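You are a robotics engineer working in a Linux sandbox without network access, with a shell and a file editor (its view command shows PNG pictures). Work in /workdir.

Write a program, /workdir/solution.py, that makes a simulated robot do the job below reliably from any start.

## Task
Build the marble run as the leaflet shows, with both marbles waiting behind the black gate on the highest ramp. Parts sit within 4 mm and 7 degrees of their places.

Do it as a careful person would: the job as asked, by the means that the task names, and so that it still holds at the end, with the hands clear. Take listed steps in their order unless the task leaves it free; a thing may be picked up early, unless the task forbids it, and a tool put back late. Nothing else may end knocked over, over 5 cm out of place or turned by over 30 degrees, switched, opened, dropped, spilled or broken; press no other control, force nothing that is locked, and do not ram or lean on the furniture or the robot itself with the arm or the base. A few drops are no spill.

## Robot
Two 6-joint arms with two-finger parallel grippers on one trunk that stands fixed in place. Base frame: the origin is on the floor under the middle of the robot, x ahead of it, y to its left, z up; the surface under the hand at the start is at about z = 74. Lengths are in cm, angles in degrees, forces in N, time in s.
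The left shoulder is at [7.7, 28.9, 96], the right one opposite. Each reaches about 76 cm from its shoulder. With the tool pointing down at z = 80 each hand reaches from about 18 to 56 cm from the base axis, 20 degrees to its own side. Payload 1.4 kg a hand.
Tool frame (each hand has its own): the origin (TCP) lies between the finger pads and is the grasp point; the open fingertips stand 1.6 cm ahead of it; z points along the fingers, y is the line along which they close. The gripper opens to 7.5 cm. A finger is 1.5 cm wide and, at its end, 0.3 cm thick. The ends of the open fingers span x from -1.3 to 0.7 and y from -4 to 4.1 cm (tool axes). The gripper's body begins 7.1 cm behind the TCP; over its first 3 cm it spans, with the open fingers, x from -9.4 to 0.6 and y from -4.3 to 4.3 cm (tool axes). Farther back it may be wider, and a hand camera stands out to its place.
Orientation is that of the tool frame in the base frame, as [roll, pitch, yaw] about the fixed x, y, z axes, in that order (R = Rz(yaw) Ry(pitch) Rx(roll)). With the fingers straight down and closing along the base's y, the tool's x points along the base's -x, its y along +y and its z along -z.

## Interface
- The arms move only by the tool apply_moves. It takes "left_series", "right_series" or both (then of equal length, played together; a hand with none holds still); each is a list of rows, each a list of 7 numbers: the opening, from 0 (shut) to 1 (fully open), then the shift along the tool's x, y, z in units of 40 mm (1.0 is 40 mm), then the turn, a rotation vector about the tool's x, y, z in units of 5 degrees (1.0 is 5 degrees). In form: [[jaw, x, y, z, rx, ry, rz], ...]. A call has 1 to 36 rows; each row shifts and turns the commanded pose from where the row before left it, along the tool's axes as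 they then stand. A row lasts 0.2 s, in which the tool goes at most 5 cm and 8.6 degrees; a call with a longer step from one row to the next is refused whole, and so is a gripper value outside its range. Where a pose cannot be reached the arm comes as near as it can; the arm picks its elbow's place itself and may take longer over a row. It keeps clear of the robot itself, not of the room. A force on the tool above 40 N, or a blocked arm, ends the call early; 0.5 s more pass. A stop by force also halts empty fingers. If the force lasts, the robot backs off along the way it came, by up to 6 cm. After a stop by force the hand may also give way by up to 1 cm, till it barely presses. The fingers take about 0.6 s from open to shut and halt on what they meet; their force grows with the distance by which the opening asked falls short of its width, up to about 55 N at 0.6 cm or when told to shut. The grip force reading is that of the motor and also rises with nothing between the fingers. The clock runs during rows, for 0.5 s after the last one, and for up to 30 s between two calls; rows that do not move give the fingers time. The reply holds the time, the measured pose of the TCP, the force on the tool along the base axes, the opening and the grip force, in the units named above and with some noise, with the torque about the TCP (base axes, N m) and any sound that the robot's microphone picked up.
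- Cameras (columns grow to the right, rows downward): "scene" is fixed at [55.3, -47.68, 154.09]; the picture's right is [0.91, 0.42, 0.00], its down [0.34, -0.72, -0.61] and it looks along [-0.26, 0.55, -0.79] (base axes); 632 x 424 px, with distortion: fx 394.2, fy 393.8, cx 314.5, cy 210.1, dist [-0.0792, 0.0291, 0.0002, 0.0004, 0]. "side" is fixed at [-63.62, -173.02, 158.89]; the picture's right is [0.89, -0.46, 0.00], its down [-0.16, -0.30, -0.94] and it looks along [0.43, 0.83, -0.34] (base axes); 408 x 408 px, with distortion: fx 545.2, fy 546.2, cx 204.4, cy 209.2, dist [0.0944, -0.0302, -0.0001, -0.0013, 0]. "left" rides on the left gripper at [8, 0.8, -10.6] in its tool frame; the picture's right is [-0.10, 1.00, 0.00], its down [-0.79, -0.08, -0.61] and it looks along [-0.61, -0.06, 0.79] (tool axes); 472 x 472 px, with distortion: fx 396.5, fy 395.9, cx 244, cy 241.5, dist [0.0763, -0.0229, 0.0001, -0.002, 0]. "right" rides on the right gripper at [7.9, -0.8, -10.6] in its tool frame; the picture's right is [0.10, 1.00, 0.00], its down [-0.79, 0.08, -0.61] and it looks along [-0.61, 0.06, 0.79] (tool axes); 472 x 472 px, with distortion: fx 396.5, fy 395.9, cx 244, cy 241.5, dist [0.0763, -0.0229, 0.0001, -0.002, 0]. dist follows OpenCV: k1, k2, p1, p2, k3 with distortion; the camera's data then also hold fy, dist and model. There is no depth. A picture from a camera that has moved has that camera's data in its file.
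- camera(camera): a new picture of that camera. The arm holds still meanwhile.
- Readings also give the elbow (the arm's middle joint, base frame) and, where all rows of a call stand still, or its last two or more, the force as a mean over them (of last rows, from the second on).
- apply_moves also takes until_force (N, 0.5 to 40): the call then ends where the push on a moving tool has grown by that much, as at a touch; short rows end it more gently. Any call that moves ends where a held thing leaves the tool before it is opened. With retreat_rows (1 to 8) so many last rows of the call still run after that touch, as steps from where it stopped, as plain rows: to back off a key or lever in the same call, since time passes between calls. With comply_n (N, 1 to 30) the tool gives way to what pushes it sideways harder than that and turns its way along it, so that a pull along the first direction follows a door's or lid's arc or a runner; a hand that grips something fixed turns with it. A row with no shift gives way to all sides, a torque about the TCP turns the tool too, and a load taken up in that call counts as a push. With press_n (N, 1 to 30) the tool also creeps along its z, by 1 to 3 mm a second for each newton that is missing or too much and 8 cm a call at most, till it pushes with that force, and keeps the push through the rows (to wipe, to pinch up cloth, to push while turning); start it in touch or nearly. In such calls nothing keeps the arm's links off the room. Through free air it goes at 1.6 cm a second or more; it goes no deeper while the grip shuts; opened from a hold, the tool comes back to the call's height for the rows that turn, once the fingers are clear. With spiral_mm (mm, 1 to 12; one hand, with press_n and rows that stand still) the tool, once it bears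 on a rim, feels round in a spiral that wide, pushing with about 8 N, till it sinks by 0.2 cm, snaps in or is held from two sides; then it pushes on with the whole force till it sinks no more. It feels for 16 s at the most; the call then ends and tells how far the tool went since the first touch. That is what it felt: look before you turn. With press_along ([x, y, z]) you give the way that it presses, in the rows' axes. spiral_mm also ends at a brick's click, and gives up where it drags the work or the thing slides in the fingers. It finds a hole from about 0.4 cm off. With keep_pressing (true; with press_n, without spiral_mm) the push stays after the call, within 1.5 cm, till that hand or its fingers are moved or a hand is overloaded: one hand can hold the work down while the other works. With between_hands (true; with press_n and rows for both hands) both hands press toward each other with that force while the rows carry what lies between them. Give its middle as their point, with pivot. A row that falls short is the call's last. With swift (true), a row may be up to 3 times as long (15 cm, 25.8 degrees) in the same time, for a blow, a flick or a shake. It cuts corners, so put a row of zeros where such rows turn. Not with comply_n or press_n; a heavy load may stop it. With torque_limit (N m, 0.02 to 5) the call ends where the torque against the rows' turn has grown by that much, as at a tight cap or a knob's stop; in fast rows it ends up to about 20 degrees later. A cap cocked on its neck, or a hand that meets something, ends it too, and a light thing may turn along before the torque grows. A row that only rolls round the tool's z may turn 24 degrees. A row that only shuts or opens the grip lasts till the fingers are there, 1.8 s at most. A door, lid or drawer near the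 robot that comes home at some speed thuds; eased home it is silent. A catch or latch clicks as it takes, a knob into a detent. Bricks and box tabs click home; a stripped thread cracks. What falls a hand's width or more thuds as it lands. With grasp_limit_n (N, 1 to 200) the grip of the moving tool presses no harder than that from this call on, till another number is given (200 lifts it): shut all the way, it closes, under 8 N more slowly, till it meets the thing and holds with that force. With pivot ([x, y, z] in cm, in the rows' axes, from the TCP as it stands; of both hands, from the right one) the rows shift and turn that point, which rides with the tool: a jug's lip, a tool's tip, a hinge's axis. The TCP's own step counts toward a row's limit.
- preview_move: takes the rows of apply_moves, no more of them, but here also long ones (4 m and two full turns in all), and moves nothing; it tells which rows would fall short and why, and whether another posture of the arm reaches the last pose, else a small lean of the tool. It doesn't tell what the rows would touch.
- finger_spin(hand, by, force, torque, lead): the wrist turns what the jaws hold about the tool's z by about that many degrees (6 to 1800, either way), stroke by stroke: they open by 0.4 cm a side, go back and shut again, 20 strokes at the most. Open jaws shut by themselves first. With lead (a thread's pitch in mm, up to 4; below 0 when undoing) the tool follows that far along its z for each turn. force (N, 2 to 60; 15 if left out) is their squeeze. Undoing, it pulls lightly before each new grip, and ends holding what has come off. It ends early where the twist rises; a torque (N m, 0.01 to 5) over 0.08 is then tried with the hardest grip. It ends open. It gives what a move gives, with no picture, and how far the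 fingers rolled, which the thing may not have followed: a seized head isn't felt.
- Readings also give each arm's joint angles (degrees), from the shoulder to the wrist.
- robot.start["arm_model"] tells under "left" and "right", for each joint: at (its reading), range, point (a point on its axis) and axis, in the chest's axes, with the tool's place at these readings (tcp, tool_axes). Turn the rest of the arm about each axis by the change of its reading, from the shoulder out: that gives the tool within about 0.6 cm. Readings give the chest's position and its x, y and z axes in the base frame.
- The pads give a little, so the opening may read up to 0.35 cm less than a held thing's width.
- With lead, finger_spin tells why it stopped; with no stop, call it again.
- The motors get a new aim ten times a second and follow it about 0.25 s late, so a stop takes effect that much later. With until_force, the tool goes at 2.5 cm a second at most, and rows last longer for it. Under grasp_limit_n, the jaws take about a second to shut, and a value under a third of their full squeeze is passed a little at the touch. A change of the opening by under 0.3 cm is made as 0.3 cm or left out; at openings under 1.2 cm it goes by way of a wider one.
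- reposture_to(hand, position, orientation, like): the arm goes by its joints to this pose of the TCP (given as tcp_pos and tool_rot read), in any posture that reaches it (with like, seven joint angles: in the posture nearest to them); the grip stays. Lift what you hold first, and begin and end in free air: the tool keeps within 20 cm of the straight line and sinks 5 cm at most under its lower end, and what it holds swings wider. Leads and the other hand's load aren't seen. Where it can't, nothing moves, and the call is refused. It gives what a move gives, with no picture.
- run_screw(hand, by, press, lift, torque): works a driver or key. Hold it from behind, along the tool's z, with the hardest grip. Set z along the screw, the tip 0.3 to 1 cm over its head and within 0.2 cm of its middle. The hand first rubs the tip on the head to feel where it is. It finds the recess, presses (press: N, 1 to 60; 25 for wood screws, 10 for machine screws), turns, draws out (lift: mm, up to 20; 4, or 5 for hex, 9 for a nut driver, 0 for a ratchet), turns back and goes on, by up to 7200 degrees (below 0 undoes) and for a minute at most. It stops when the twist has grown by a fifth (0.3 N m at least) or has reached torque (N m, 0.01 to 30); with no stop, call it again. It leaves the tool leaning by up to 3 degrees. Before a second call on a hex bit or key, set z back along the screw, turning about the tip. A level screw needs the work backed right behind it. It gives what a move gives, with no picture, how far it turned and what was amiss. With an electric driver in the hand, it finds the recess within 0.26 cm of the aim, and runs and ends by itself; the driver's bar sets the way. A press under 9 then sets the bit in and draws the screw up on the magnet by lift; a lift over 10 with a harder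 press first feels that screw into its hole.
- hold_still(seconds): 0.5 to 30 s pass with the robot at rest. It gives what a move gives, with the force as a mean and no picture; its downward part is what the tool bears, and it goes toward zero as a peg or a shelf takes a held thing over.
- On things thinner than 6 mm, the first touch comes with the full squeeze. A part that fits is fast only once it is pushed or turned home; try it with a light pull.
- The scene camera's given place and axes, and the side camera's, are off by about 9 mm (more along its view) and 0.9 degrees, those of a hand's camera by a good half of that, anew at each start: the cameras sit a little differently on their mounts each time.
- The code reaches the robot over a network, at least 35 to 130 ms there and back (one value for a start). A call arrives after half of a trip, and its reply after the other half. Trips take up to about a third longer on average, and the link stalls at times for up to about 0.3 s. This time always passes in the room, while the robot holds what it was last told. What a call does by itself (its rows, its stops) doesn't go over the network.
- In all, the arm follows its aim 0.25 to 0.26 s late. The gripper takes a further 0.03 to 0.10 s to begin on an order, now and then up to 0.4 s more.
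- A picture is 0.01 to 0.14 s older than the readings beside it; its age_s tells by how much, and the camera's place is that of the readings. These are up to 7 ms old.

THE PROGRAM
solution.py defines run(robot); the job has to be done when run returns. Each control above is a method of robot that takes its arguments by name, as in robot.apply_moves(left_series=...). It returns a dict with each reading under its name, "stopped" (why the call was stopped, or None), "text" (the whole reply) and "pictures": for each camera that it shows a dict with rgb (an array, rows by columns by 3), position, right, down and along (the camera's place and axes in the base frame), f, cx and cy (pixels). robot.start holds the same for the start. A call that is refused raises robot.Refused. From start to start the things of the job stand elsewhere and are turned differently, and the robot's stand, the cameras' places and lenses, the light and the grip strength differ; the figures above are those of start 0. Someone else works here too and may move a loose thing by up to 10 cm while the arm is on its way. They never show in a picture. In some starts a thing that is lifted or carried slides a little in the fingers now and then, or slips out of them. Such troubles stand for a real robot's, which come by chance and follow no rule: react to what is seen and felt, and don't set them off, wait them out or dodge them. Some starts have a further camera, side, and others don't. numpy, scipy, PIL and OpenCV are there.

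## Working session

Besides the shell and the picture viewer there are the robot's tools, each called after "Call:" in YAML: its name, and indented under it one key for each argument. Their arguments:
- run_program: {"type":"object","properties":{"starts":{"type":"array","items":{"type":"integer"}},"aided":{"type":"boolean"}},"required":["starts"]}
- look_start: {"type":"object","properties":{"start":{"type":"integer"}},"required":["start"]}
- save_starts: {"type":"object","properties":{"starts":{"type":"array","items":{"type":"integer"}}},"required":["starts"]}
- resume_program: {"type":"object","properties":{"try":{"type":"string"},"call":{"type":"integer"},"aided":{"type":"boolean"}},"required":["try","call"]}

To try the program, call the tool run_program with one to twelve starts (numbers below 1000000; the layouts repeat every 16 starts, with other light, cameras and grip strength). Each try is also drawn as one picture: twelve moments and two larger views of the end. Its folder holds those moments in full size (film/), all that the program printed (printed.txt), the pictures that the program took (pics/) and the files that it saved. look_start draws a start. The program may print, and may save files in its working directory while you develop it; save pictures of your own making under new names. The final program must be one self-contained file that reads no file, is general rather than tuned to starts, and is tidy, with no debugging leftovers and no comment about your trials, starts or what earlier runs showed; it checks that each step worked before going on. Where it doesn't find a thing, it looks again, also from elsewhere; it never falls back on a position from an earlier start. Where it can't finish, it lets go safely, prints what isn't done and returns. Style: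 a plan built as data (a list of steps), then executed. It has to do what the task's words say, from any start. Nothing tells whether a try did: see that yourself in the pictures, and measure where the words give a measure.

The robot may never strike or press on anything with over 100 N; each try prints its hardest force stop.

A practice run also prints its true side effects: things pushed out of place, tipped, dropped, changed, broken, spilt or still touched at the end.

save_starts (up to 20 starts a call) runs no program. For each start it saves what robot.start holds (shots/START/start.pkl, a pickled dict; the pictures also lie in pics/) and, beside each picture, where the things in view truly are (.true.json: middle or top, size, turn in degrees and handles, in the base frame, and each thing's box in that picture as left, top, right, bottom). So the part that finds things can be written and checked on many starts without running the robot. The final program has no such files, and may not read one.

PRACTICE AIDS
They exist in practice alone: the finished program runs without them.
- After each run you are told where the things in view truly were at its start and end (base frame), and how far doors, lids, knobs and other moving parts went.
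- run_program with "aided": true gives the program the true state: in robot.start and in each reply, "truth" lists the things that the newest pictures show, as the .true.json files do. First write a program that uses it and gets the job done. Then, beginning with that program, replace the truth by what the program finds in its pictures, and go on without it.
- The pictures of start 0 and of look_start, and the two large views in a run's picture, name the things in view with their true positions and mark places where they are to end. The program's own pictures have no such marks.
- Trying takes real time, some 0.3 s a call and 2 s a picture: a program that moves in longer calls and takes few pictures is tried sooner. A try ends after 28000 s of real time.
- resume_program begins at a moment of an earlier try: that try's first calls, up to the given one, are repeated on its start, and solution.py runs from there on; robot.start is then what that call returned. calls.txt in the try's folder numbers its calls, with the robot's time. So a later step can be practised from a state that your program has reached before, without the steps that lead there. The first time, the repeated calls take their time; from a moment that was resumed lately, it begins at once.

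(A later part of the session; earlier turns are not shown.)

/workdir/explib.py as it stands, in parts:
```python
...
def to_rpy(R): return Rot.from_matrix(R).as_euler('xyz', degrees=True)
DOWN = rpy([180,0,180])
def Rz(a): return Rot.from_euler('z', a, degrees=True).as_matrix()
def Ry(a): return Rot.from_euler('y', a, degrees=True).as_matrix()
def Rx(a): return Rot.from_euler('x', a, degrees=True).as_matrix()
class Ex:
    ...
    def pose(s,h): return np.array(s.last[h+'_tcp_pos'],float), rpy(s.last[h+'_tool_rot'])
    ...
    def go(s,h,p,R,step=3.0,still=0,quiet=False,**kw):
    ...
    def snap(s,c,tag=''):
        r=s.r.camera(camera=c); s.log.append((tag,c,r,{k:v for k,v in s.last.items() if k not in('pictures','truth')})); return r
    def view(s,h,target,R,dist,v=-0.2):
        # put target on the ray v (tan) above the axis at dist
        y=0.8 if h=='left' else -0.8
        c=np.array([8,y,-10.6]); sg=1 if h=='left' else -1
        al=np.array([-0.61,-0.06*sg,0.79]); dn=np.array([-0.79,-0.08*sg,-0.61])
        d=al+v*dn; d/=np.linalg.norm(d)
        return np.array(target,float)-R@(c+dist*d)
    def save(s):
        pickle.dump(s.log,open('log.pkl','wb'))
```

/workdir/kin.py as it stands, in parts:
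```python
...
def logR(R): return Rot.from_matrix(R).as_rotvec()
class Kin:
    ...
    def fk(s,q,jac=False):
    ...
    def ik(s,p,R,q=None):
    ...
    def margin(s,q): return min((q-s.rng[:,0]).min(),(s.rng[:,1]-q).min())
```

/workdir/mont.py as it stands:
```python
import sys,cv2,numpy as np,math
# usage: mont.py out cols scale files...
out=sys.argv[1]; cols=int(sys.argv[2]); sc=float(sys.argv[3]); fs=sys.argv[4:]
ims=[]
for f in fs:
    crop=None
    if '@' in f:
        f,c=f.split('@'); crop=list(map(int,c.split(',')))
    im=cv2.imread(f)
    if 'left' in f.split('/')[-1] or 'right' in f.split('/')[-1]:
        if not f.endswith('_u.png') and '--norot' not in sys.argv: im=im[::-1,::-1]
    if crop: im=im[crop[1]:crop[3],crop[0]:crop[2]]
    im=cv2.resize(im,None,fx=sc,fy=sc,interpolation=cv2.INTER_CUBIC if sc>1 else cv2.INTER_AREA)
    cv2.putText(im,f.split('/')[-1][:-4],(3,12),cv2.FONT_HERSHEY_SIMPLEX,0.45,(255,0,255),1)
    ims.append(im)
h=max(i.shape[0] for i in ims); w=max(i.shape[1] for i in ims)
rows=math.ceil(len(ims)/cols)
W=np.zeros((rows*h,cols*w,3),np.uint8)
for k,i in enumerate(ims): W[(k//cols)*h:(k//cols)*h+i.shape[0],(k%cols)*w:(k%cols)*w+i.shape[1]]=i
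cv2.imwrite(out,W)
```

```bash
cd /workdir; python3 -c "
import json,pickle,numpy as np
for s in [14,30,46,62,78,0,16,1,17,54321,2,18,3,19,4,20,12,28,13,29,8,1000,15,999999]:
    d=pickle.load(open(f'shots/{s}/start.pkl','rb'))
    th=json.load(open(f'shots/{s}/pics/000_scene.true.json'))['things']
    g=lambda n:[(t['centre'][:2],t['yaw'],t['tilt']) for t in th if t['name']==n]
    print(s,len(d['pictures']),d['pictures']['scene']['position'],d['pictures']['scene']['f'],d['pictures']['left']['f'],d['pictures']['left']['cx'],g('marble run base'),g('wooden ramp')[-1],g('blue post'))
"
```

```text
14 4 [ 45.67 -61.25 162.9 ] 459.6 396.5 244.0 [([47.4, 8.7], -37.0, 0)] ([66.3, 40.2], -87.0, 156) [([47.8, -24.0], -101.0, 0)]
30 4 [ 53.46 -72.3  146.38] 491.2 396.5 244.0 [([47.4, 8.7], -37.0, 0)] ([66.3, 40.2], -88.0, 156) [([47.8, -24.1], -101.0, 0)]
46 4 [  7.53  44.36 170.33] 441.3 396.5 244.0 [([47.4, 8.7], -37.0, 0)] ([66.3, 40.2], -88.0, 156) [([47.8, -24.1], -101.0, 0)]
62 4 [ 80.73 -46.08 164.49] 453.1 396.5 244.0 [([47.4, 8.7], -37.0, 0)] ([66.3, 40.2], -87.0, 156) [([47.8, -24.0], -101.0, 0)]
78 4 [ 78.36 -59.68 154.55] 500.2 396.5 244.0 [([47.4, 8.7], -37.0, 0)] ([66.3, 40.2], -87.0, 156) [([47.8, -24.0], -101.0, 0)]
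0 4 [ 55.3  -47.68 154.09] 394.2 396.5 244.0 [([41.3, -2.3], -94.0, 0)] ([43.7, 23.7], -68.0, 0) [([35.7, -30.2], 119.0, 0)]
16 4 [  6.06 -66.03 135.78] 481.0 396.5 244.0 [([41.3, -2.3], -94.0, 0)] ([43.7, 23.7], -68.0, 0) [([35.7, -30.2], 119.0, 0)]
1 4 [ 72.82  41.58 165.72] 416.7 396.5 244.0 [([38.0, 2.0], 46.0, 0)] ([51.6, 27.8], -90.0, 0) [([43.0, -28.0], -91.0, 0)]
17 4 [ 58.33 -35.37 161.97] 389.0 396.5 244.0 [([38.0, 2.0], 46.0, 0)] ([51.6, 27.8], -90.0, 0) [([43.0, -28.0], -91.0, 0)]
54321 4 [ 69.33 -62.12 142.57] 499.9 396.5 244.0 [([38.0, 2.0], 46.0, 0)] ([51.6, 27.8], -90.0, 0) [([43.0, -28.0], -91.0, 0)]
2 4 [ 76.86 -75.22 183.82] 525.9 396.5 244.0 [([44.0, 4.0], 153.0, 0)] ([53.6, 28.4], -93.0, 0) [([48.6, -28.9], -90.0, 0)]
18 4 [ 72.56 -63.18 146.57] 472.1 396.5 244.0 [([44.0, 4.0], 153.0, 0)] ([53.6, 28.4], -93.0, 0) [([48.6, -28.9], -90.0, 0)]
3 4 [ 44.34 -58.93 167.16] 455.8 396.5 244.0 [([55.9, 5.6], 66.0, 0)] ([57.5, 30.8], -88.0, 0) [([54.0, -28.8], -89.0, 0)]
19 4 [ 73.91 -76.84 141.12] 525.9 396.5 244.0 [([55.9, 5.6], 66.0, 0)] ([57.5, 30.8], -88.0, 0) [([54.0, -28.8], -89.0, 0)]
4 4 [ 72.11 -67.05 139.02] 404.0 396.5 244.0 [([42.1, -7.0], -71.0, 0)] ([51.1, 19.3], -101.0, 0) [([42.7, -39.8], -91.0, 0)]
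20 4 [ -1.89 -69.14 132.92] 433.1 396.5 244.0 [([42.1, -7.0], -71.0, 0)] ([51.1, 19.3], -101.0, 0) [([42.7, -39.8], -91.0, 0)]
12 4 [  9.84 -70.43 136.65] 505.3 396.5 244.0 [([36.3, -6.2], -168.0, 0)] ([41.0, 25.2], 111.0, 0) [([39.4, -33.2], -96.0, 0)]
28 4 [ 26.74 -96.73 164.93] 525.9 396.5 244.0 [([36.3, -6.2], -168.0, 0)] ([41.0, 25.2], 111.0, 0) [([39.3, -33.2], -96.0, 0)]
13 4 [  5.12 -67.99 138.99] 440.9 396.5 244.0 [([39.9, -3.1], -92.0, 0)] ([49.6, 24.1], 73.0, 0) [([43.6, -39.4], -90.0, 0)]
29 4 [ 69.42 -51.7  153.53] 383.6 396.5 244.0 [([39.9, -3.1], -92.0, 0)] ([49.6, 24.1], 73.0, 0) [([43.6, -39.4], -90.0, 0)]
8 4 [ 52.68 -60.41 157.45] 440.9 396.5 244.0 [([41.9, 6.5], 164.0, 0)] ([53.6, 29.0], -91.0, 0) [([46.3, -30.8], 119.0, 0)]
1000 4 [ 59.06 -71.22 143.76] 474.3 396.5 244.0 [([41.9, 6.5], 164.0, 0)] ([53.6, 29.0], -91.0, 0) [([46.3, -30.8], 119.0, 0)]
15 4 [ 58.08 -74.29 144.83] 467.4 396.5 244.0 [([46.5, -4.5], -81.0, 0)] ([52.6, 25.0], -77.0, 0) [([50.1, -34.9], -92.0, 0)]
999999 4 [ 48.65 -75.56 146.54] 459.8 396.5 244.0 [([46.5, -4.5], -81.0, 0)] ([52.6, 25.0], -77.0, 0) [([50.1, -34.9], -92.0, 0)]
```

```bash
cd /workdir; cat > explib2.py <<'EOF'
class Ex2(Ex):
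    def __init__(s,robot):
        Ex.__init__(s,robot)
        d=robot.start
        s.K={h:Kin(d['arm_model'][h],np.array(d['chest position'])) for h in ('left','right')}
    def q(s,h): return np.array(s.last[h+'_joint angles'])[Kin.J]
    def solve(s,h,p,R):
        k=s.K[h]; best=None
        sg=1 if h=='left' else -1
        j1=-sg*np.degrees(np.arctan2(p[1]-30*sg,p[0]-6))
        for j6 in (0,-90,90):
            q,e=k.ik(np.array(p,float),R,[j1,30,80,60,90,j6])
            if e<0.01 and k.margin(q)>1: return q
        return None
    def jump(s,h,p,R):
        p=np.array(p,float)
        q=s.solve(h,p,R)
        if q is None: print('no ik',h,p.round(1)); return False
        try:
            s.last=s.r.reposture_to(hand=h,position=[float(v) for v in p],orientation=[float(v) for v in to_rpy(R)],like=[float(v) for v in np.insert(q,2,0)])
        except s.r.Refused as ex:
            print('refused',p.round(1),ex); return False
        s.cmd[h]=(p,R); qq,Q=s.pose(h)
        print('jump',h,p.round(1),'err',(qq-p).round(2),np.degrees(logR(Q@R.T)).round(1),'q',q.round(0),s.last['stopped'],s.last['t'])
        return True
    def look(s,h,tg,R,d,v=-0.2,up=6):
        p=s.view(h,tg,R,d,v)
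        if s.solve(h,p,R) is None or s.solve(h,p+[0,0,up],R) is None: print('skip',p.round(1)); return
        if not s.jump(h,p+[0,0,up],R): return
        s.go(h,p,R,still=2); s.snap(h); s.go(h,p+[0,0,up],R,quiet=True)
EOF
cat kin.py explib.py explib2.py > solution.py; cat >> solution.py <<'EOF'
def run(robot):
    e=Ex2(robot)
    h='left'
    tg=(43.7,23.7,79)
    for yaw,pitch,tg,d in ((19,0,tg,20),(19,15,tg,20),(19,-25,tg,20),(19,-20,(24,22.4,79),21),(100,0,tg,21),(100,25,tg,21),(100,-20,tg,21),(-71,0,tg,21),(-71,-25,tg,21),(-71,30,tg,21),(-71,-35,(43.7,23.7,78),22),(60,0,tg,21),(-30,0,tg,21)):
        e.look(h,tg,Rz(yaw)@Ry(pitch)@DOWN,d)
    e.jump(h,[30,35,98],DOWN)
    h='right'
    for yaw,pitch,tg,d in ((0,0,(41,-2,77),26),(30,20,(41,-2,77),26),(30,0,(38,-2,77),17),(30,0,(45,-6,77),17),(0,0,(31,-30,77),18),(-90,0,(31,-30,77),18),(0,0,(31,-22,77),18),(0,0,(38,-27,77),32),(0,0,(24,-24,77),19)):
        e.look(h,tg,Rz(yaw)@Ry(pitch)@DOWN,d,up=4)
    e.save()
EOF
```

```text
(no output)
```

Call:
run_program:
  starts: [0]
  aided: true

```text
start 0: the program ran to its end; ended at 65 s after 73 calls; force stops 0; side effects: none; picture: runs/006_start0/film.png
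truly, at the start (base frame, cm): marble run base middle [41.3, -2.3, 75.5], turned -94.0 degrees; catch cup middle [31.9, -22.5, 76.3], turned -93.0 degrees; red post middle [45.4, -22.8, 83.2], turned -93.0 degrees; wooden ramp middle [24.0, 22.4, 78.4], turned -71.0 degrees; yellow post middle [45.0, -30.3, 81.4], turned -93.0 degrees; wooden ramp middle [30.1, 24.5, 78.4], turned -71.0 degrees; green post middle [39.4, -22.4, 79.6], turned -93.0 degrees; wooden ramp middle [36.1, 26.6, 78.4], turned -71.0 degrees; blue post middle [35.7, -30.2, 77.8], turned 119.0 degrees; wooden ramp middle [43.7, 23.7, 78.1], turned -68.0 degrees; start gate middle [31.5, -30.5, 76.7], turned -93.0 degrees; glass marble middle [21.9, -11.6, 75.2], turned 93.0 degrees; glass marble middle [24.3, -28.1, 76.3], turned -93.0 degrees; ramp board middle [32.3, 25.3, 75.6], turned -71.0 degrees; post board middle [34.2, -26.2, 75.1], turned -93.0 degrees; marble run leaflet middle [66.9, 4.3, 87.3], turned -95.0 degrees
truly, at the end (base frame, cm): marble run base middle [41.3, -2.3, 75.5], turned -94.0 degrees; catch cup middle [32.2, -25.2, 76.3], turned -101.0 degrees; red post middle [45.3, -28.7, 83.3], turned -101.0 degrees; wooden ramp middle [24.0, 22.4, 78.4], turned -71.0 degrees; yellow post middle [44.0, -35.7, 81.5], turned -101.0 degrees; wooden ramp middle [30.1, 24.5, 78.4], turned -71.0 degrees; green post middle [39.7, -26.3, 79.6], turned -101.0 degrees; wooden ramp middle [36.1, 26.6, 78.4], turned -71.0 degrees; blue post middle [35.0, -33.3, 77.8], turned 112.0 degrees; wooden ramp middle [43.7, 23.7, 78.1], turned -68.0 degrees; start gate middle [30.7, -33.4, 76.8], turned -101.0 degrees; glass marble middle [21.9, -11.6, 75.2], turned 93.0 degrees; glass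 marble middle [23.9, -29.8, 76.3], turned -101.0 degrees; post board middle [34.0, -29.2, 75.1], turned -101.0 degrees; ramp board middle [32.3, 25.3, 75.6], turned -71.0 degrees
[2.  3.  1.5] q [-10.  16. 105.  53.  56. -78.] None 25.7
go left [41.67 30.04 84.44] err [0.06 0.32 0.51] rot err [0.9 0.1 0.5] F [0.2, 0.3, 2.1] w 7.5 None []
jump left [42.9 22.6 93.2] err [-0.33 -0.11  0.23] [-1.6 -1.1 -3.9] q [ 5. 28. 81. 71. 90. 65.] None 29.7
go left [42.95 22.61 87.2 ] err [ 0.07 -0.06  0.76] rot err [-0.9 -0.5 -0.4] F [1.3, 1.0, 1.2] w 7.5 None []
jump left [42.6 24.5 93.2] err [-0.32 -0.32  0.14] [-0.8 -0.5  4.9] q [ 11.  32.  74.  74.  90. -19.] None 33.4
go left [42.61 24.45 87.2 ] err [ 0.13 -0.13  0.69] rot err [-0.8 -0.7  0.9] F [2.3, -0.4, 2.4] w 7.5 None []
jump left [30. 35. 98.] err [0.57 0.23 0.56] [ 0.4 -1.7 -1.3] q [-10.   4. 101.  76.  90. -10.] None 36.8
jump right [37.5 -2.3 93.7] err [-0.49 -0.36 -0.25] [-0.1  1.2  1.5] q [38. 44. 54. 82. 90. 38.] None 37.9
go right [37.47 -2.32 89.67] err [-0.07  0.06  0.7 ] rot err [0.7 0.  0.6] F [2.7, 0.9, 2.1] w 7.5 None []
skip [42.  -1.8 90.1]
jump right [38.4 -1.7 85.6] err [-0.65 -0.22  0.64] [-0.5  1.3 -4. ] q [40. 50. 61. 69. 90. 10.] None 41.3
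go right [38.36 -1.71 81.62] err [0.18 0.2  1.21] rot err [ 1.2 -0.6 -1. ] F [1.0, 0.8, 2.3] w 7.5 None []
jump right [45.4 -5.7 85.6] err [0.82 0.3  0.98] [ 1.7 -2.5 -1.9] q [32. 63. 37. 80. 90.  2.] None 44.7
go right [45.36 -5.71 81.62] err [ 0.33 -0.03  1.32] rot err [ 0.8 -0.9 -1.2] F [-0.5, -1.1, 2.7] w 7.5 None []
jump right [ 31.  -30.   86.5] err [-0.6   0.16 -0.11] [ 0.   2.4 -0.4] q [  0.  11. 120.  49.  90.   0.] None 48.9
go right [ 31.01 -29.98  82.51] err [0.26 0.14 0.58] rot err [ 0.1 -0.7 -0.2] F [-0.2, 1.5, 3.1] w 7.5 None []
jump right [ 31.  -30.   86.5] err [-0.01  0.15 -0.16] [0.1 0.2 5.2] q [-10.   2. 129.  48.  90.  80.] None 52.5
go right [ 31.02 -30.01  82.51] err [0.2  0.17 0.46] rot err [ 0.  -0.4  1.1] F [0.4, 0.1, 2.7] w 7.5 None []
jump right [ 31.  -22.   86.5] err [ 0.03  0.31 -0.02] [ 0.5 -0.9 -5. ] q [ 15.  13. 117.  50.  90.  15.] None 56.0
go right [ 31.01 -21.98  82.51] err [0.29 0.13 0.58] rot err [ 0.2 -0.4 -0.8] F [0.5, 0.9, 2.6] w 7.5 None []
jump right [ 31.8 -27.6  99. ] err [ 1.33  0.3  -0.35] [ 0.4 -3.2 -1.6] q [ 5.  7. 95. 78. 90.  5.] None 59.4
go right [ 31.8  -27.58  95.05] err [-0.06  0.09  0.56] rot err [-0.  -0.2 -0.7] F [0.2, -0.4, 2.4] w 7.5 None []
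jump right [ 23.6 -24.   87.4] err [-0.8  -0.45  0.2 ] [-0.7  3.2  0.9] q [ 15.  -4. 134.  51.  90.  15.] None 62.9
go right [ 23.57 -24.02  83.41] err [ 0.26 -0.09  0.39] rot err [ 0.2 -0.2  0.3] F [0.6, -0.9, 2.6] w 7.5 None []
```

```bash
cd /workdir; P=runs/006_start0/pics; ls $P | grep png | tr '\n' ' '; python3 mont.py tmp/m.png 3 1 $(ls $P/*left.png | sed -n 2,10p);  python3 mont.py tmp/m2.png 3 1 $(ls $P/*right.png | sed -n 2,10p)
```

```text
000_left.png 000_right.png 000_scene.png 000_side.png 003_left.png 008_left.png 012_left.png 017_left.png 021_left.png 026_left.png 031_left.png 035_left.png 040_left.png 044_left.png 050_right.png 055_right.png 060_right.png 064_right.png 069_right.png 074_right.png 078_right.png 083_right.png 
```

View /workdir/tmp/m.png

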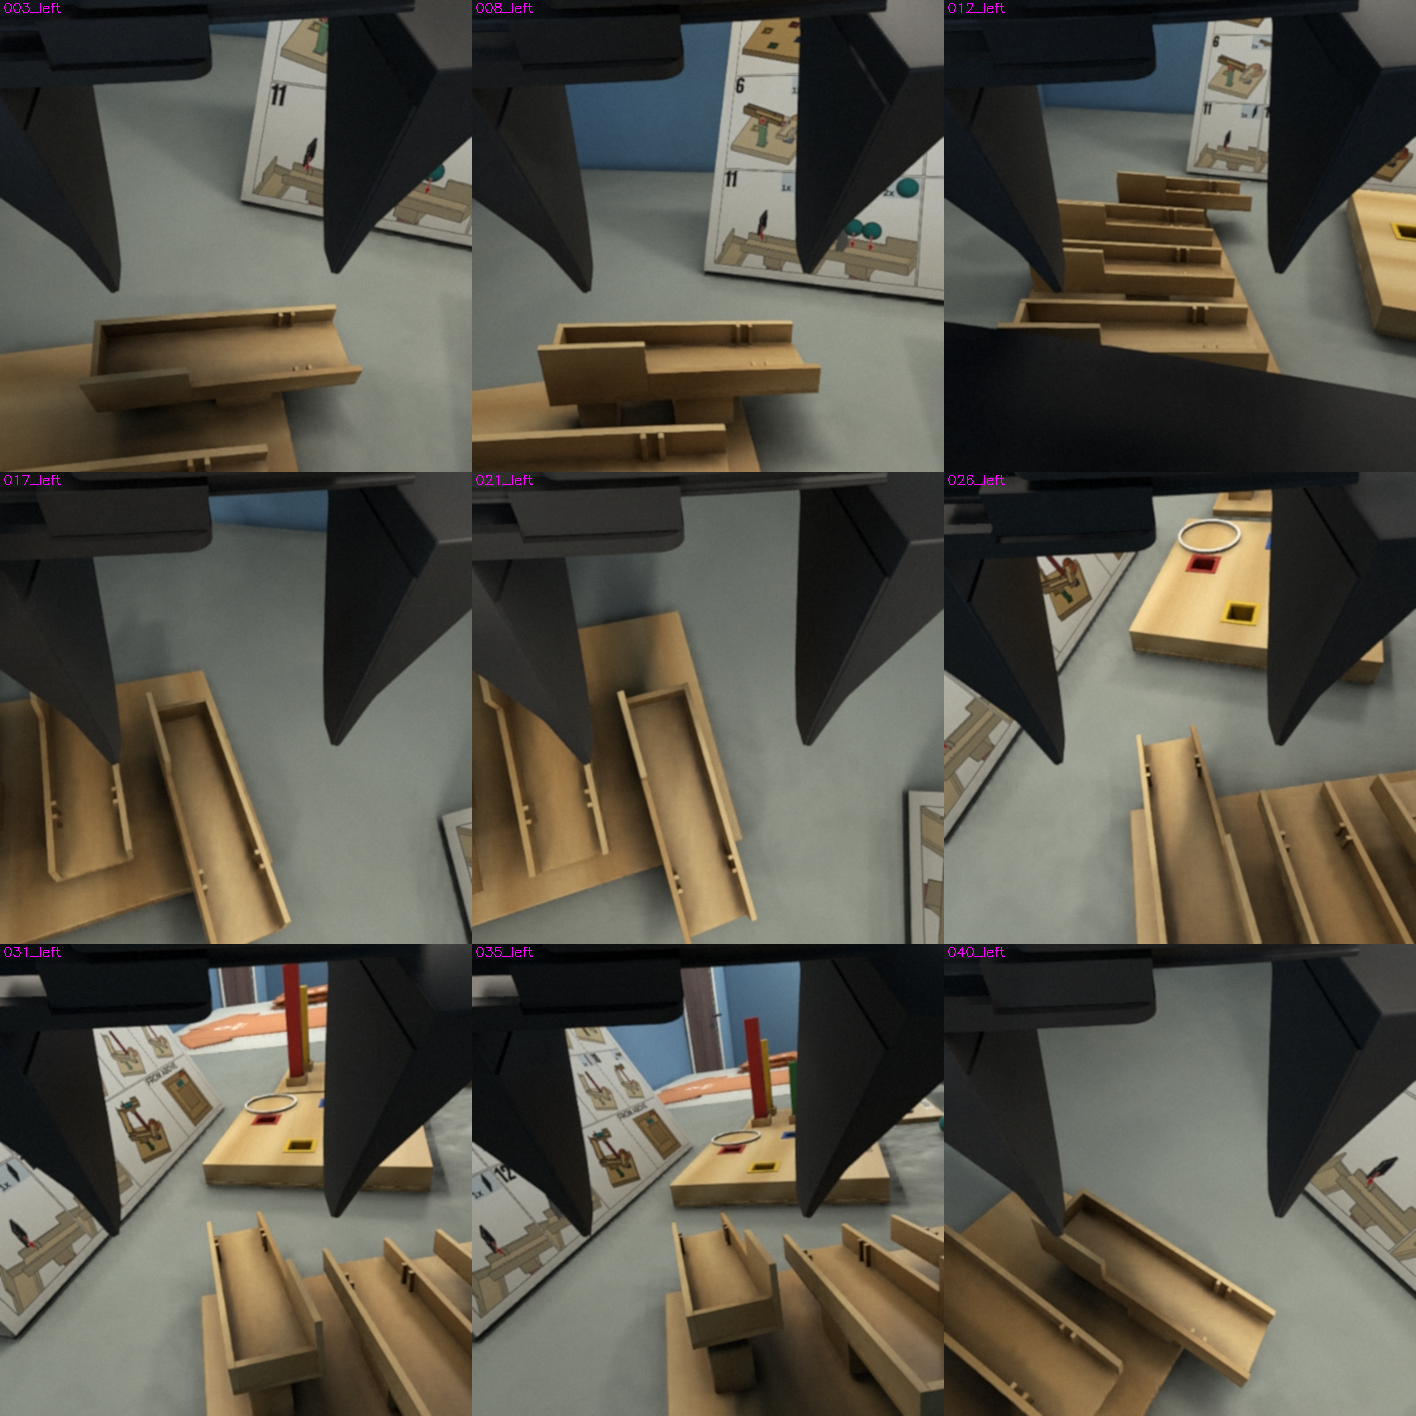

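View /workdir/tmp/m2.png

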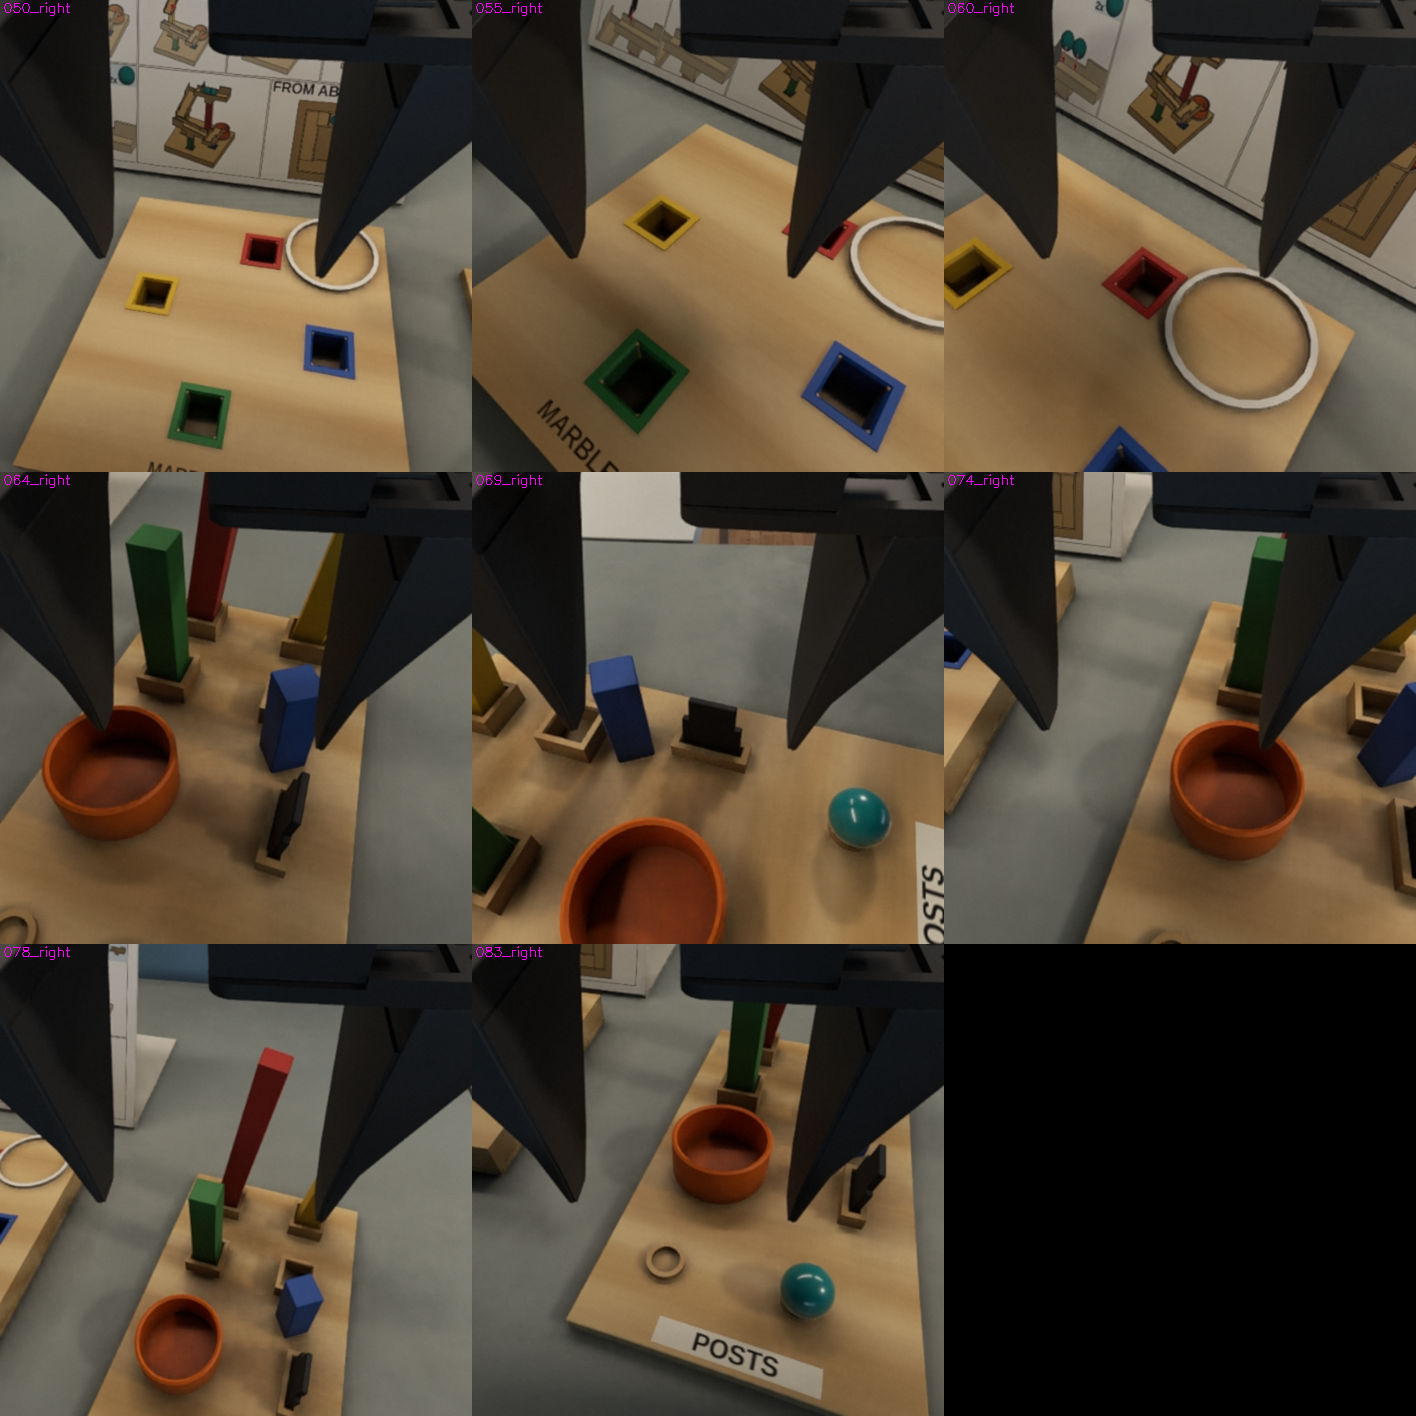

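```bash
cd /workdir; P=runs/006_start0/pics; python3 mont.py tmp/m.png 2 2.5 $P/003_left.png@70,280,370,472 $P/008_left.png@55,280,355,472 $P/021_left.png@60,200,360,472 $P/035_left.png@170,250,470,472  $P/069_right.png@50,170,350,320 $P/055_right.png@100,310,400,460
```

```text
(no output)
```

View /workdir/tmp/m.png

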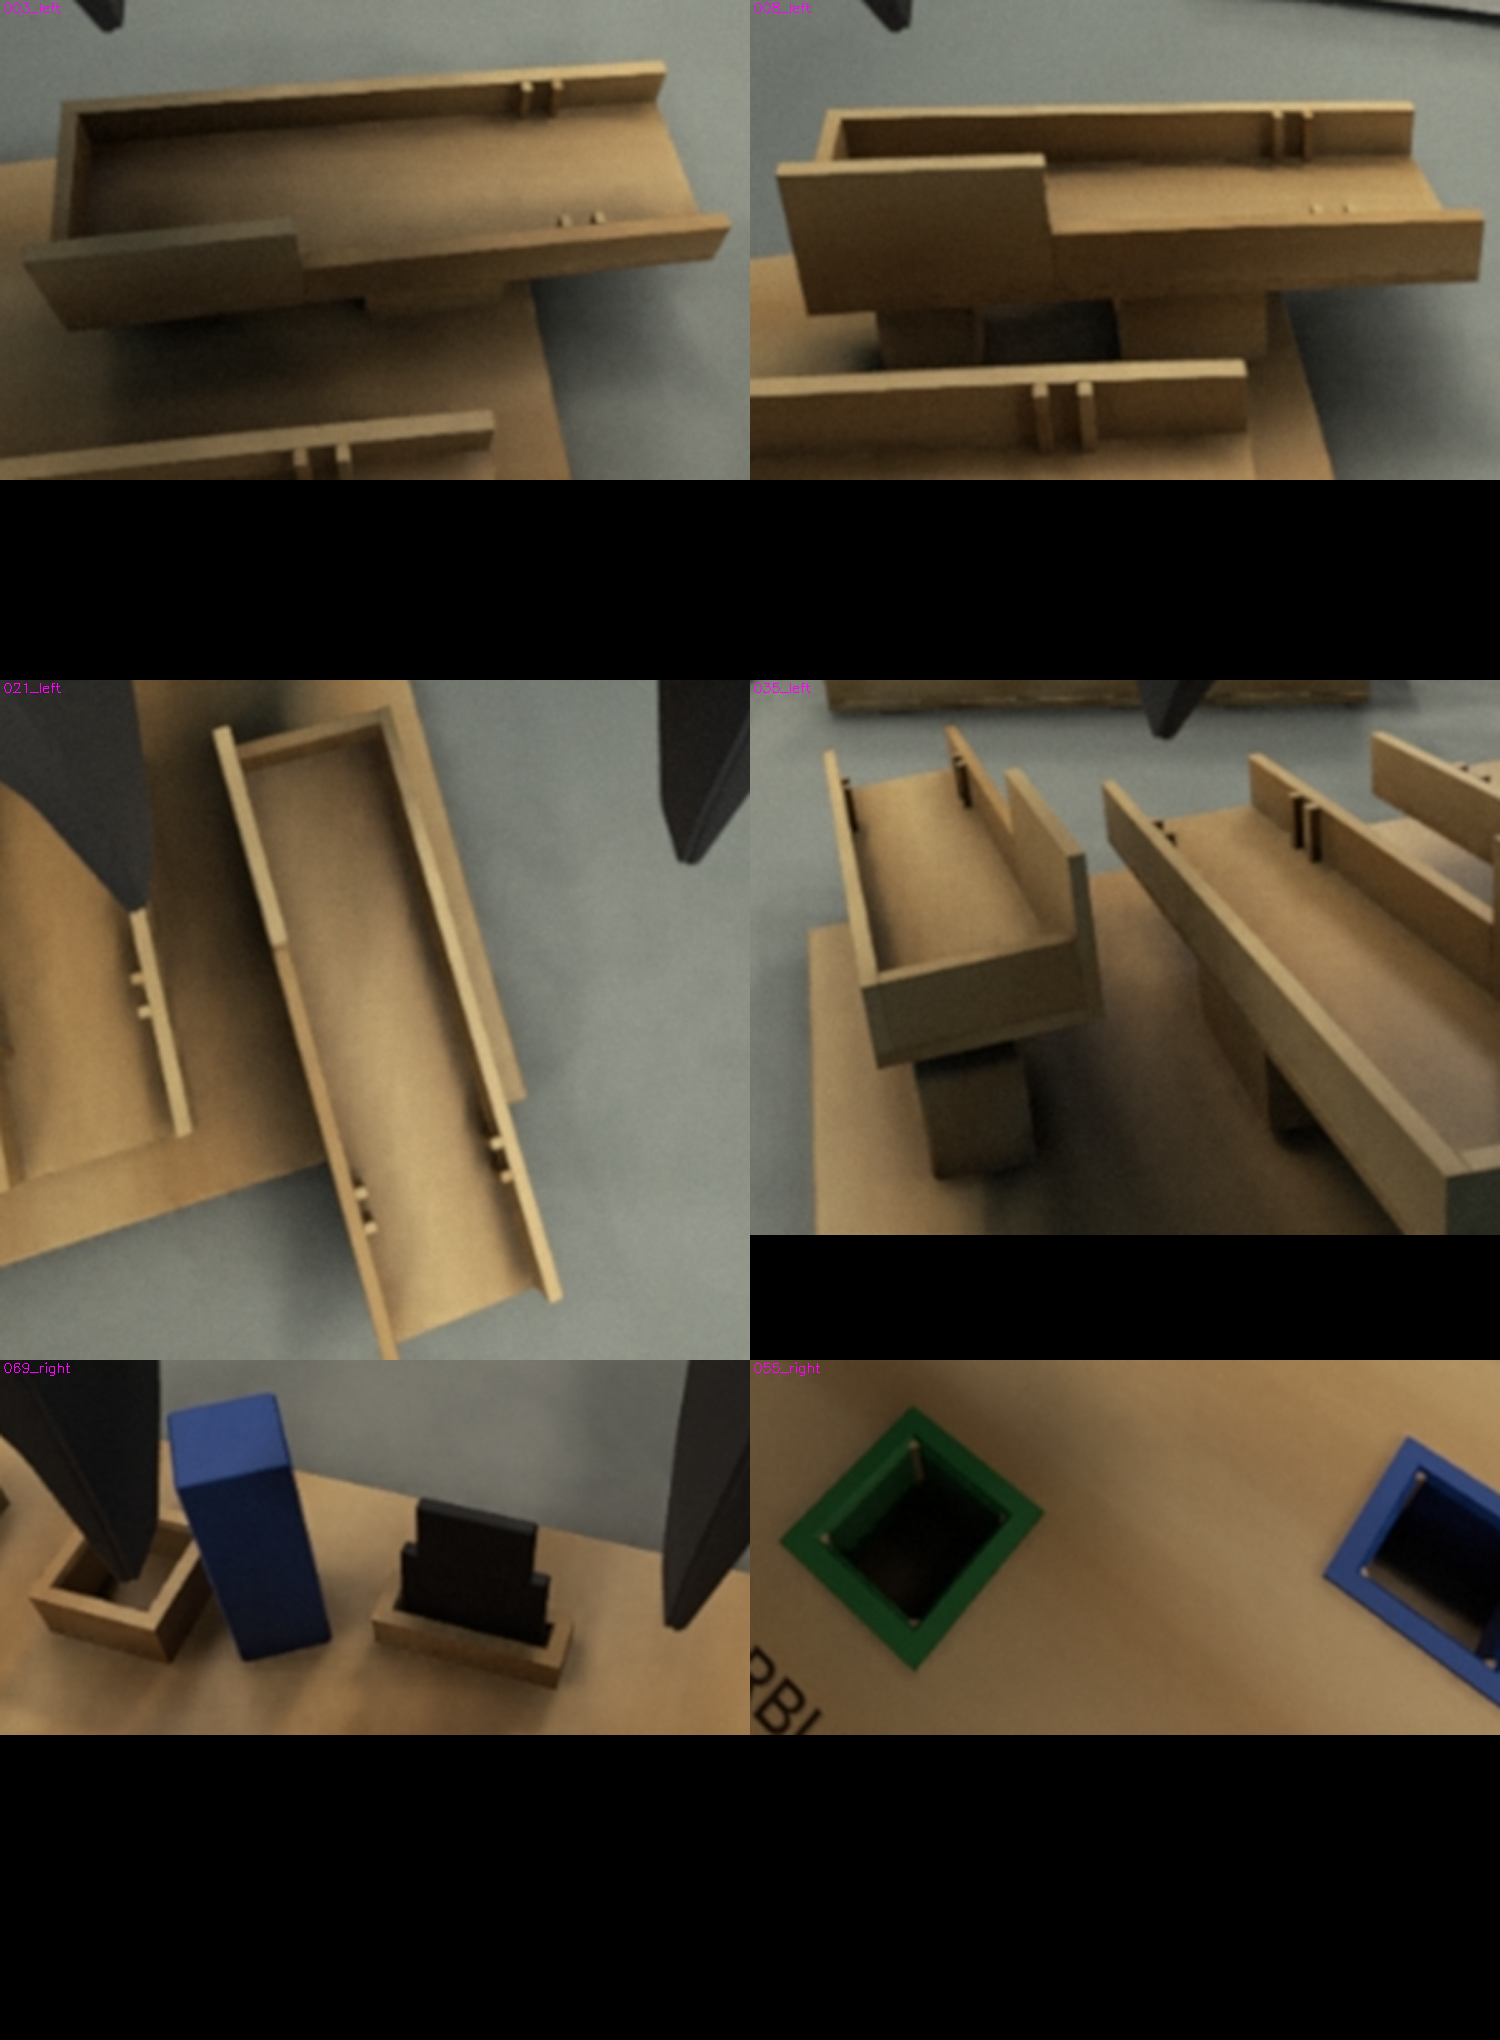

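```bash
cd /workdir; cat kin.py explib.py explib2.py > solution.py; cat >> solution.py <<'EOF'
import time
def run(robot):
    e=Ex2(robot); rec=[]
    t0=time.time()
    h='right'; k=e.K[h]
    e.jump('left',[25,40,98],DOWN)
    p=np.array([40,-4,92.]); e.jump(h,p,DOWN)
    q0=e.solve(h,p,DOWN)
    def goq(q,tag,still=1):
        pp,RR=k.fk(q); r=e.go(h,pp,RR,quiet=True,still=still)
        rec.append((tag,q.copy(),{a:b for a,b in r.items() if a not in('pictures','truth')}))
    amp=np.array([0.25,0.25,0.25,0.8,0.8,0.8])
    for sgn in ([1,1,1,1,1,1],[1,-1,1,-1,1,-1]):
        seq=list(range(0,9))+list(range(7,-9,-1))+list(range(-7,9))+list(range(7,-1,-1))
        for i in seq: goq(q0+amp*np.array(sgn)*i,'loop')
    for i in range(4):
        r=robot.hold_still(seconds=3.0); rec.append(('hold',q0.copy(),{a:b for a,b in r.items() if a not in('pictures','truth')}))
    print('real',time.time()-t0,len(rec))
    pickle.dump(rec,open('rec.pkl','wb'))
    t0=time.time()
    rng=np.random.default_rng(0)
    for h,yaws in (('right',(-40,100)),('left',(-110,20))):
        n=0
        while n<22:
            R=Rz(rng.uniform(*yaws))@Ry(rng.uniform(-25,25))@Rx(rng.uniform(-15,15))@DOWN
            p=e.view(h,np.array([41.3,-2.3,77])+np.r_[rng.uniform(-3,3,2),0],R,rng.uniform(22,33),-0.2)
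            if p[2]<86 or p[1]<-12 or p[1]>14 or e.solve(h,p,R) is None: continue
            if not e.jump(h,p,R): continue
            e.go(h,p,R,still=2,quiet=True); e.snap(h); n+=1
        e.jump(h,[30,-15 if h=='right' else 15,99],DOWN)
        e.jump(h,[22,-38 if h=='right' else 38,99],DOWN)
    print('real',time.time()-t0)
    e.snap('scene')
    e.save()
EOF
```

```text
(no output)
```

Call:
run_program:
  starts: [0]
  aided: true

```text
start 0: the program ran to its end; ended at 222 s after 241 calls; force stops 0; side effects: none; picture: runs/007_start0/film.png
truly, at the start (base frame, cm): marble run base middle [41.3, -2.3, 75.5], turned -94.0 degrees; catch cup middle [31.9, -22.5, 76.3], turned -93.0 degrees; red post middle [45.4, -22.8, 83.2], turned -93.0 degrees; wooden ramp middle [24.0, 22.4, 78.4], turned -71.0 degrees; yellow post middle [45.0, -30.3, 81.4], turned -93.0 degrees; wooden ramp middle [30.1, 24.5, 78.4], turned -71.0 degrees; green post middle [39.4, -22.4, 79.6], turned -93.0 degrees; wooden ramp middle [36.1, 26.6, 78.4], turned -71.0 degrees; blue post middle [35.7, -30.2, 77.8], turned 119.0 degrees; wooden ramp middle [43.7, 23.7, 78.1], turned -68.0 degrees; start gate middle [31.5, -30.5, 76.7], turned -93.0 degrees; glass marble middle [21.9, -11.6, 75.2], turned 93.0 degrees; glass marble middle [24.3, -28.1, 76.3], turned -93.0 degrees; ramp board middle [32.3, 25.3, 75.6], turned -71.0 degrees; post board middle [34.2, -26.2, 75.1], turned -93.0 degrees; marble run leaflet middle [66.9, 4.3, 87.3], turned -95.0 degrees
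truly, at the end (base frame, cm): marble run base middle [41.3, -2.3, 75.5], turned -94.0 degrees; catch cup middle [31.9, -22.5, 76.3], turned -93.0 degrees; red post middle [45.4, -22.8, 83.2], turned -93.0 degrees; wooden ramp middle [24.0, 22.4, 78.4], turned -71.0 degrees; yellow post middle [45.0, -30.3, 81.4], turned -93.0 degrees; wooden ramp middle [30.1, 24.5, 78.4], turned -71.0 degrees; green post middle [39.4, -22.4, 79.6], turned -93.0 degrees; wooden ramp middle [36.1, 26.6, 78.4], turned -71.0 degrees; blue post middle [35.7, -30.2, 77.8], turned 119.0 degrees; wooden ramp middle [43.7, 23.7, 78.1], turned -68.0 degrees; start gate middle [31.5, -30.5, 76.7], turned -93.0 degrees; glass marble middle [21.9, -11.6, 75.2], turned 93.0 degrees; glass marble middle [24.3, -28.1, 76.3], turned -93.0 degrees; ramp board middle [32.3, 25.3, 75.6], turned -71.0 degrees; post board middle [34.2, -26.2, 75.1], turned -93.0 degrees
.25] [ 1.5 -2.8  4.7] q [39. 52. 42. 84. 81. 32.] None 168.9
jump left [42.9  1.5 87.8] err [-0.92  0.41 -1.02] [0.6 3.5 4.9] q [ 41.  42.  70.  57.  87. -51.] None 171.5
jump left [31.6 -1.  88.2] err [-0.57 -0.1  -0.64] [ 1.5  3.1 -5.1] q [ 56.  32.  86.  53. 109.  22.] None 174.0
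jump left [39.   4.6 87.1] err [1.59 1.19 0.36] [ 2.7 -3.8  4.6] q [ 33.  44.  69.  66.  76. -10.] None 176.3
jump left [28.9 -0.1 91.9] err [-0.85 -0.26  0.37] [ 0.1  2.2 -5.1] q [ 54.  16. 100.  47. 102.  39.] None 178.7
jump left [48.   8.4 90.1] err [0.58 0.8  0.72] [ 2.  -1.3  4.6] q [ 23.  51.  49.  79.  65. -75.] None 181.4
jump left [39.4  3.9 91.7] err [-1.44 -1.42 -0.98] [-1.4  4.9 -5. ] q [ 47.  36.  73.  65. 103. -42.] None 183.6
jump left [32.5  1.9 89.8] err [ 0.25  0.85 -0.36] [ 3.4  1.  -3.9] q [ 50.  25.  92.  51. 100.   9.] None 185.9
jump left [40.3  1.3 86.2] err [-0.06  1.79 -0.34] [ 3.2 -0.8 -2.9] q [35. 39. 80. 50. 87. 46.] None 188.4
jump left [39.1 -2.9 89.1] err [-0.76 -0.96  0.15] [-4.1 -0.4  4.2] q [ 55.  59.  40.  83. 107. -48.] None 191.1
jump left [38.1 -1.  88.7] err [ 0.46  1.04 -0.47] [ 3.2  0.3 -4.2] q [45. 48. 58. 70. 94.  7.] None 193.4
jump left [43.8  6.5 86.8] err [-0.3   1.22 -0.99] [3.8 2.8 5.1] q [ 28.  37.  80.  53.  68. -62.] None 196.1
jump left [42.5  5.6 91.7] err [ 0.37 -0.79 -1.05] [-2.2 -0.3 -1.3] q [ 33.  38.  67.  69.  76. -56.] None 198.2
jump left [37.7 -1.  87. ] err [-0.13 -0.07  1.34] [-1.3  0.2 -4.6] q [43. 43. 70. 61. 97. 45.] None 200.8
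jump left [37.3  5.  87.7] err [-0.41  0.12 -0.21] [1.2 1.2 4.7] q [ 40.  27.  94.  45.  87. -29.] None 203.3
jump left [35.7 -1.1 92.1] err [0.28 0.07 0.46] [-1.9 -1.2 -4.4] q [42. 38. 67. 70. 91. 52.] None 206.0
jump left [42.3  0.  87.5] err [-0.45  0.04  0.3 ] [-1.9  0.2  5. ] q [ 46.  52.  54.  71.  98. -53.] None 208.6
jump left [39.5  6.4 89.6] err [-0.24  0.48  0.02] [1.9 0.7 1.1] q [ 40.  23.  97.  45.  89. -58.] None 211.0
jump left [36.9 -0.3 88.6] err [ 0.31 -0.13  0.2 ] [-2.  -0.1 -4.3] q [44. 52. 50. 80. 96. 32.] None 213.5
jump left [41.9  0.7 92.5] err [-0.42 -0.02  0.39] [-2.3 -0.5  5. ] q [ 48.  53.  43.  85. 102. -61.] None 216.0
jump left [40.4  2.6 88.2] err [-0.21  0.95 -0.74] [ 3.6  1.4 -1.1] q [ 43.  41.  70.  63.  89. -52.] None 218.3
jump left [30. 15. 99.] err [0.81 0.06 0.29] [-0.7 -1.8 -4.9] q [28. 11. 90. 79. 90. 28.] None 220.8
jump left [22. 38. 99.] err [0.41 0.13 0.18] [ 1.1 -0.4  3. ] q [-21. -12. 113.  79.  90. -21.] None 222.1
real 68.5537416934967
```

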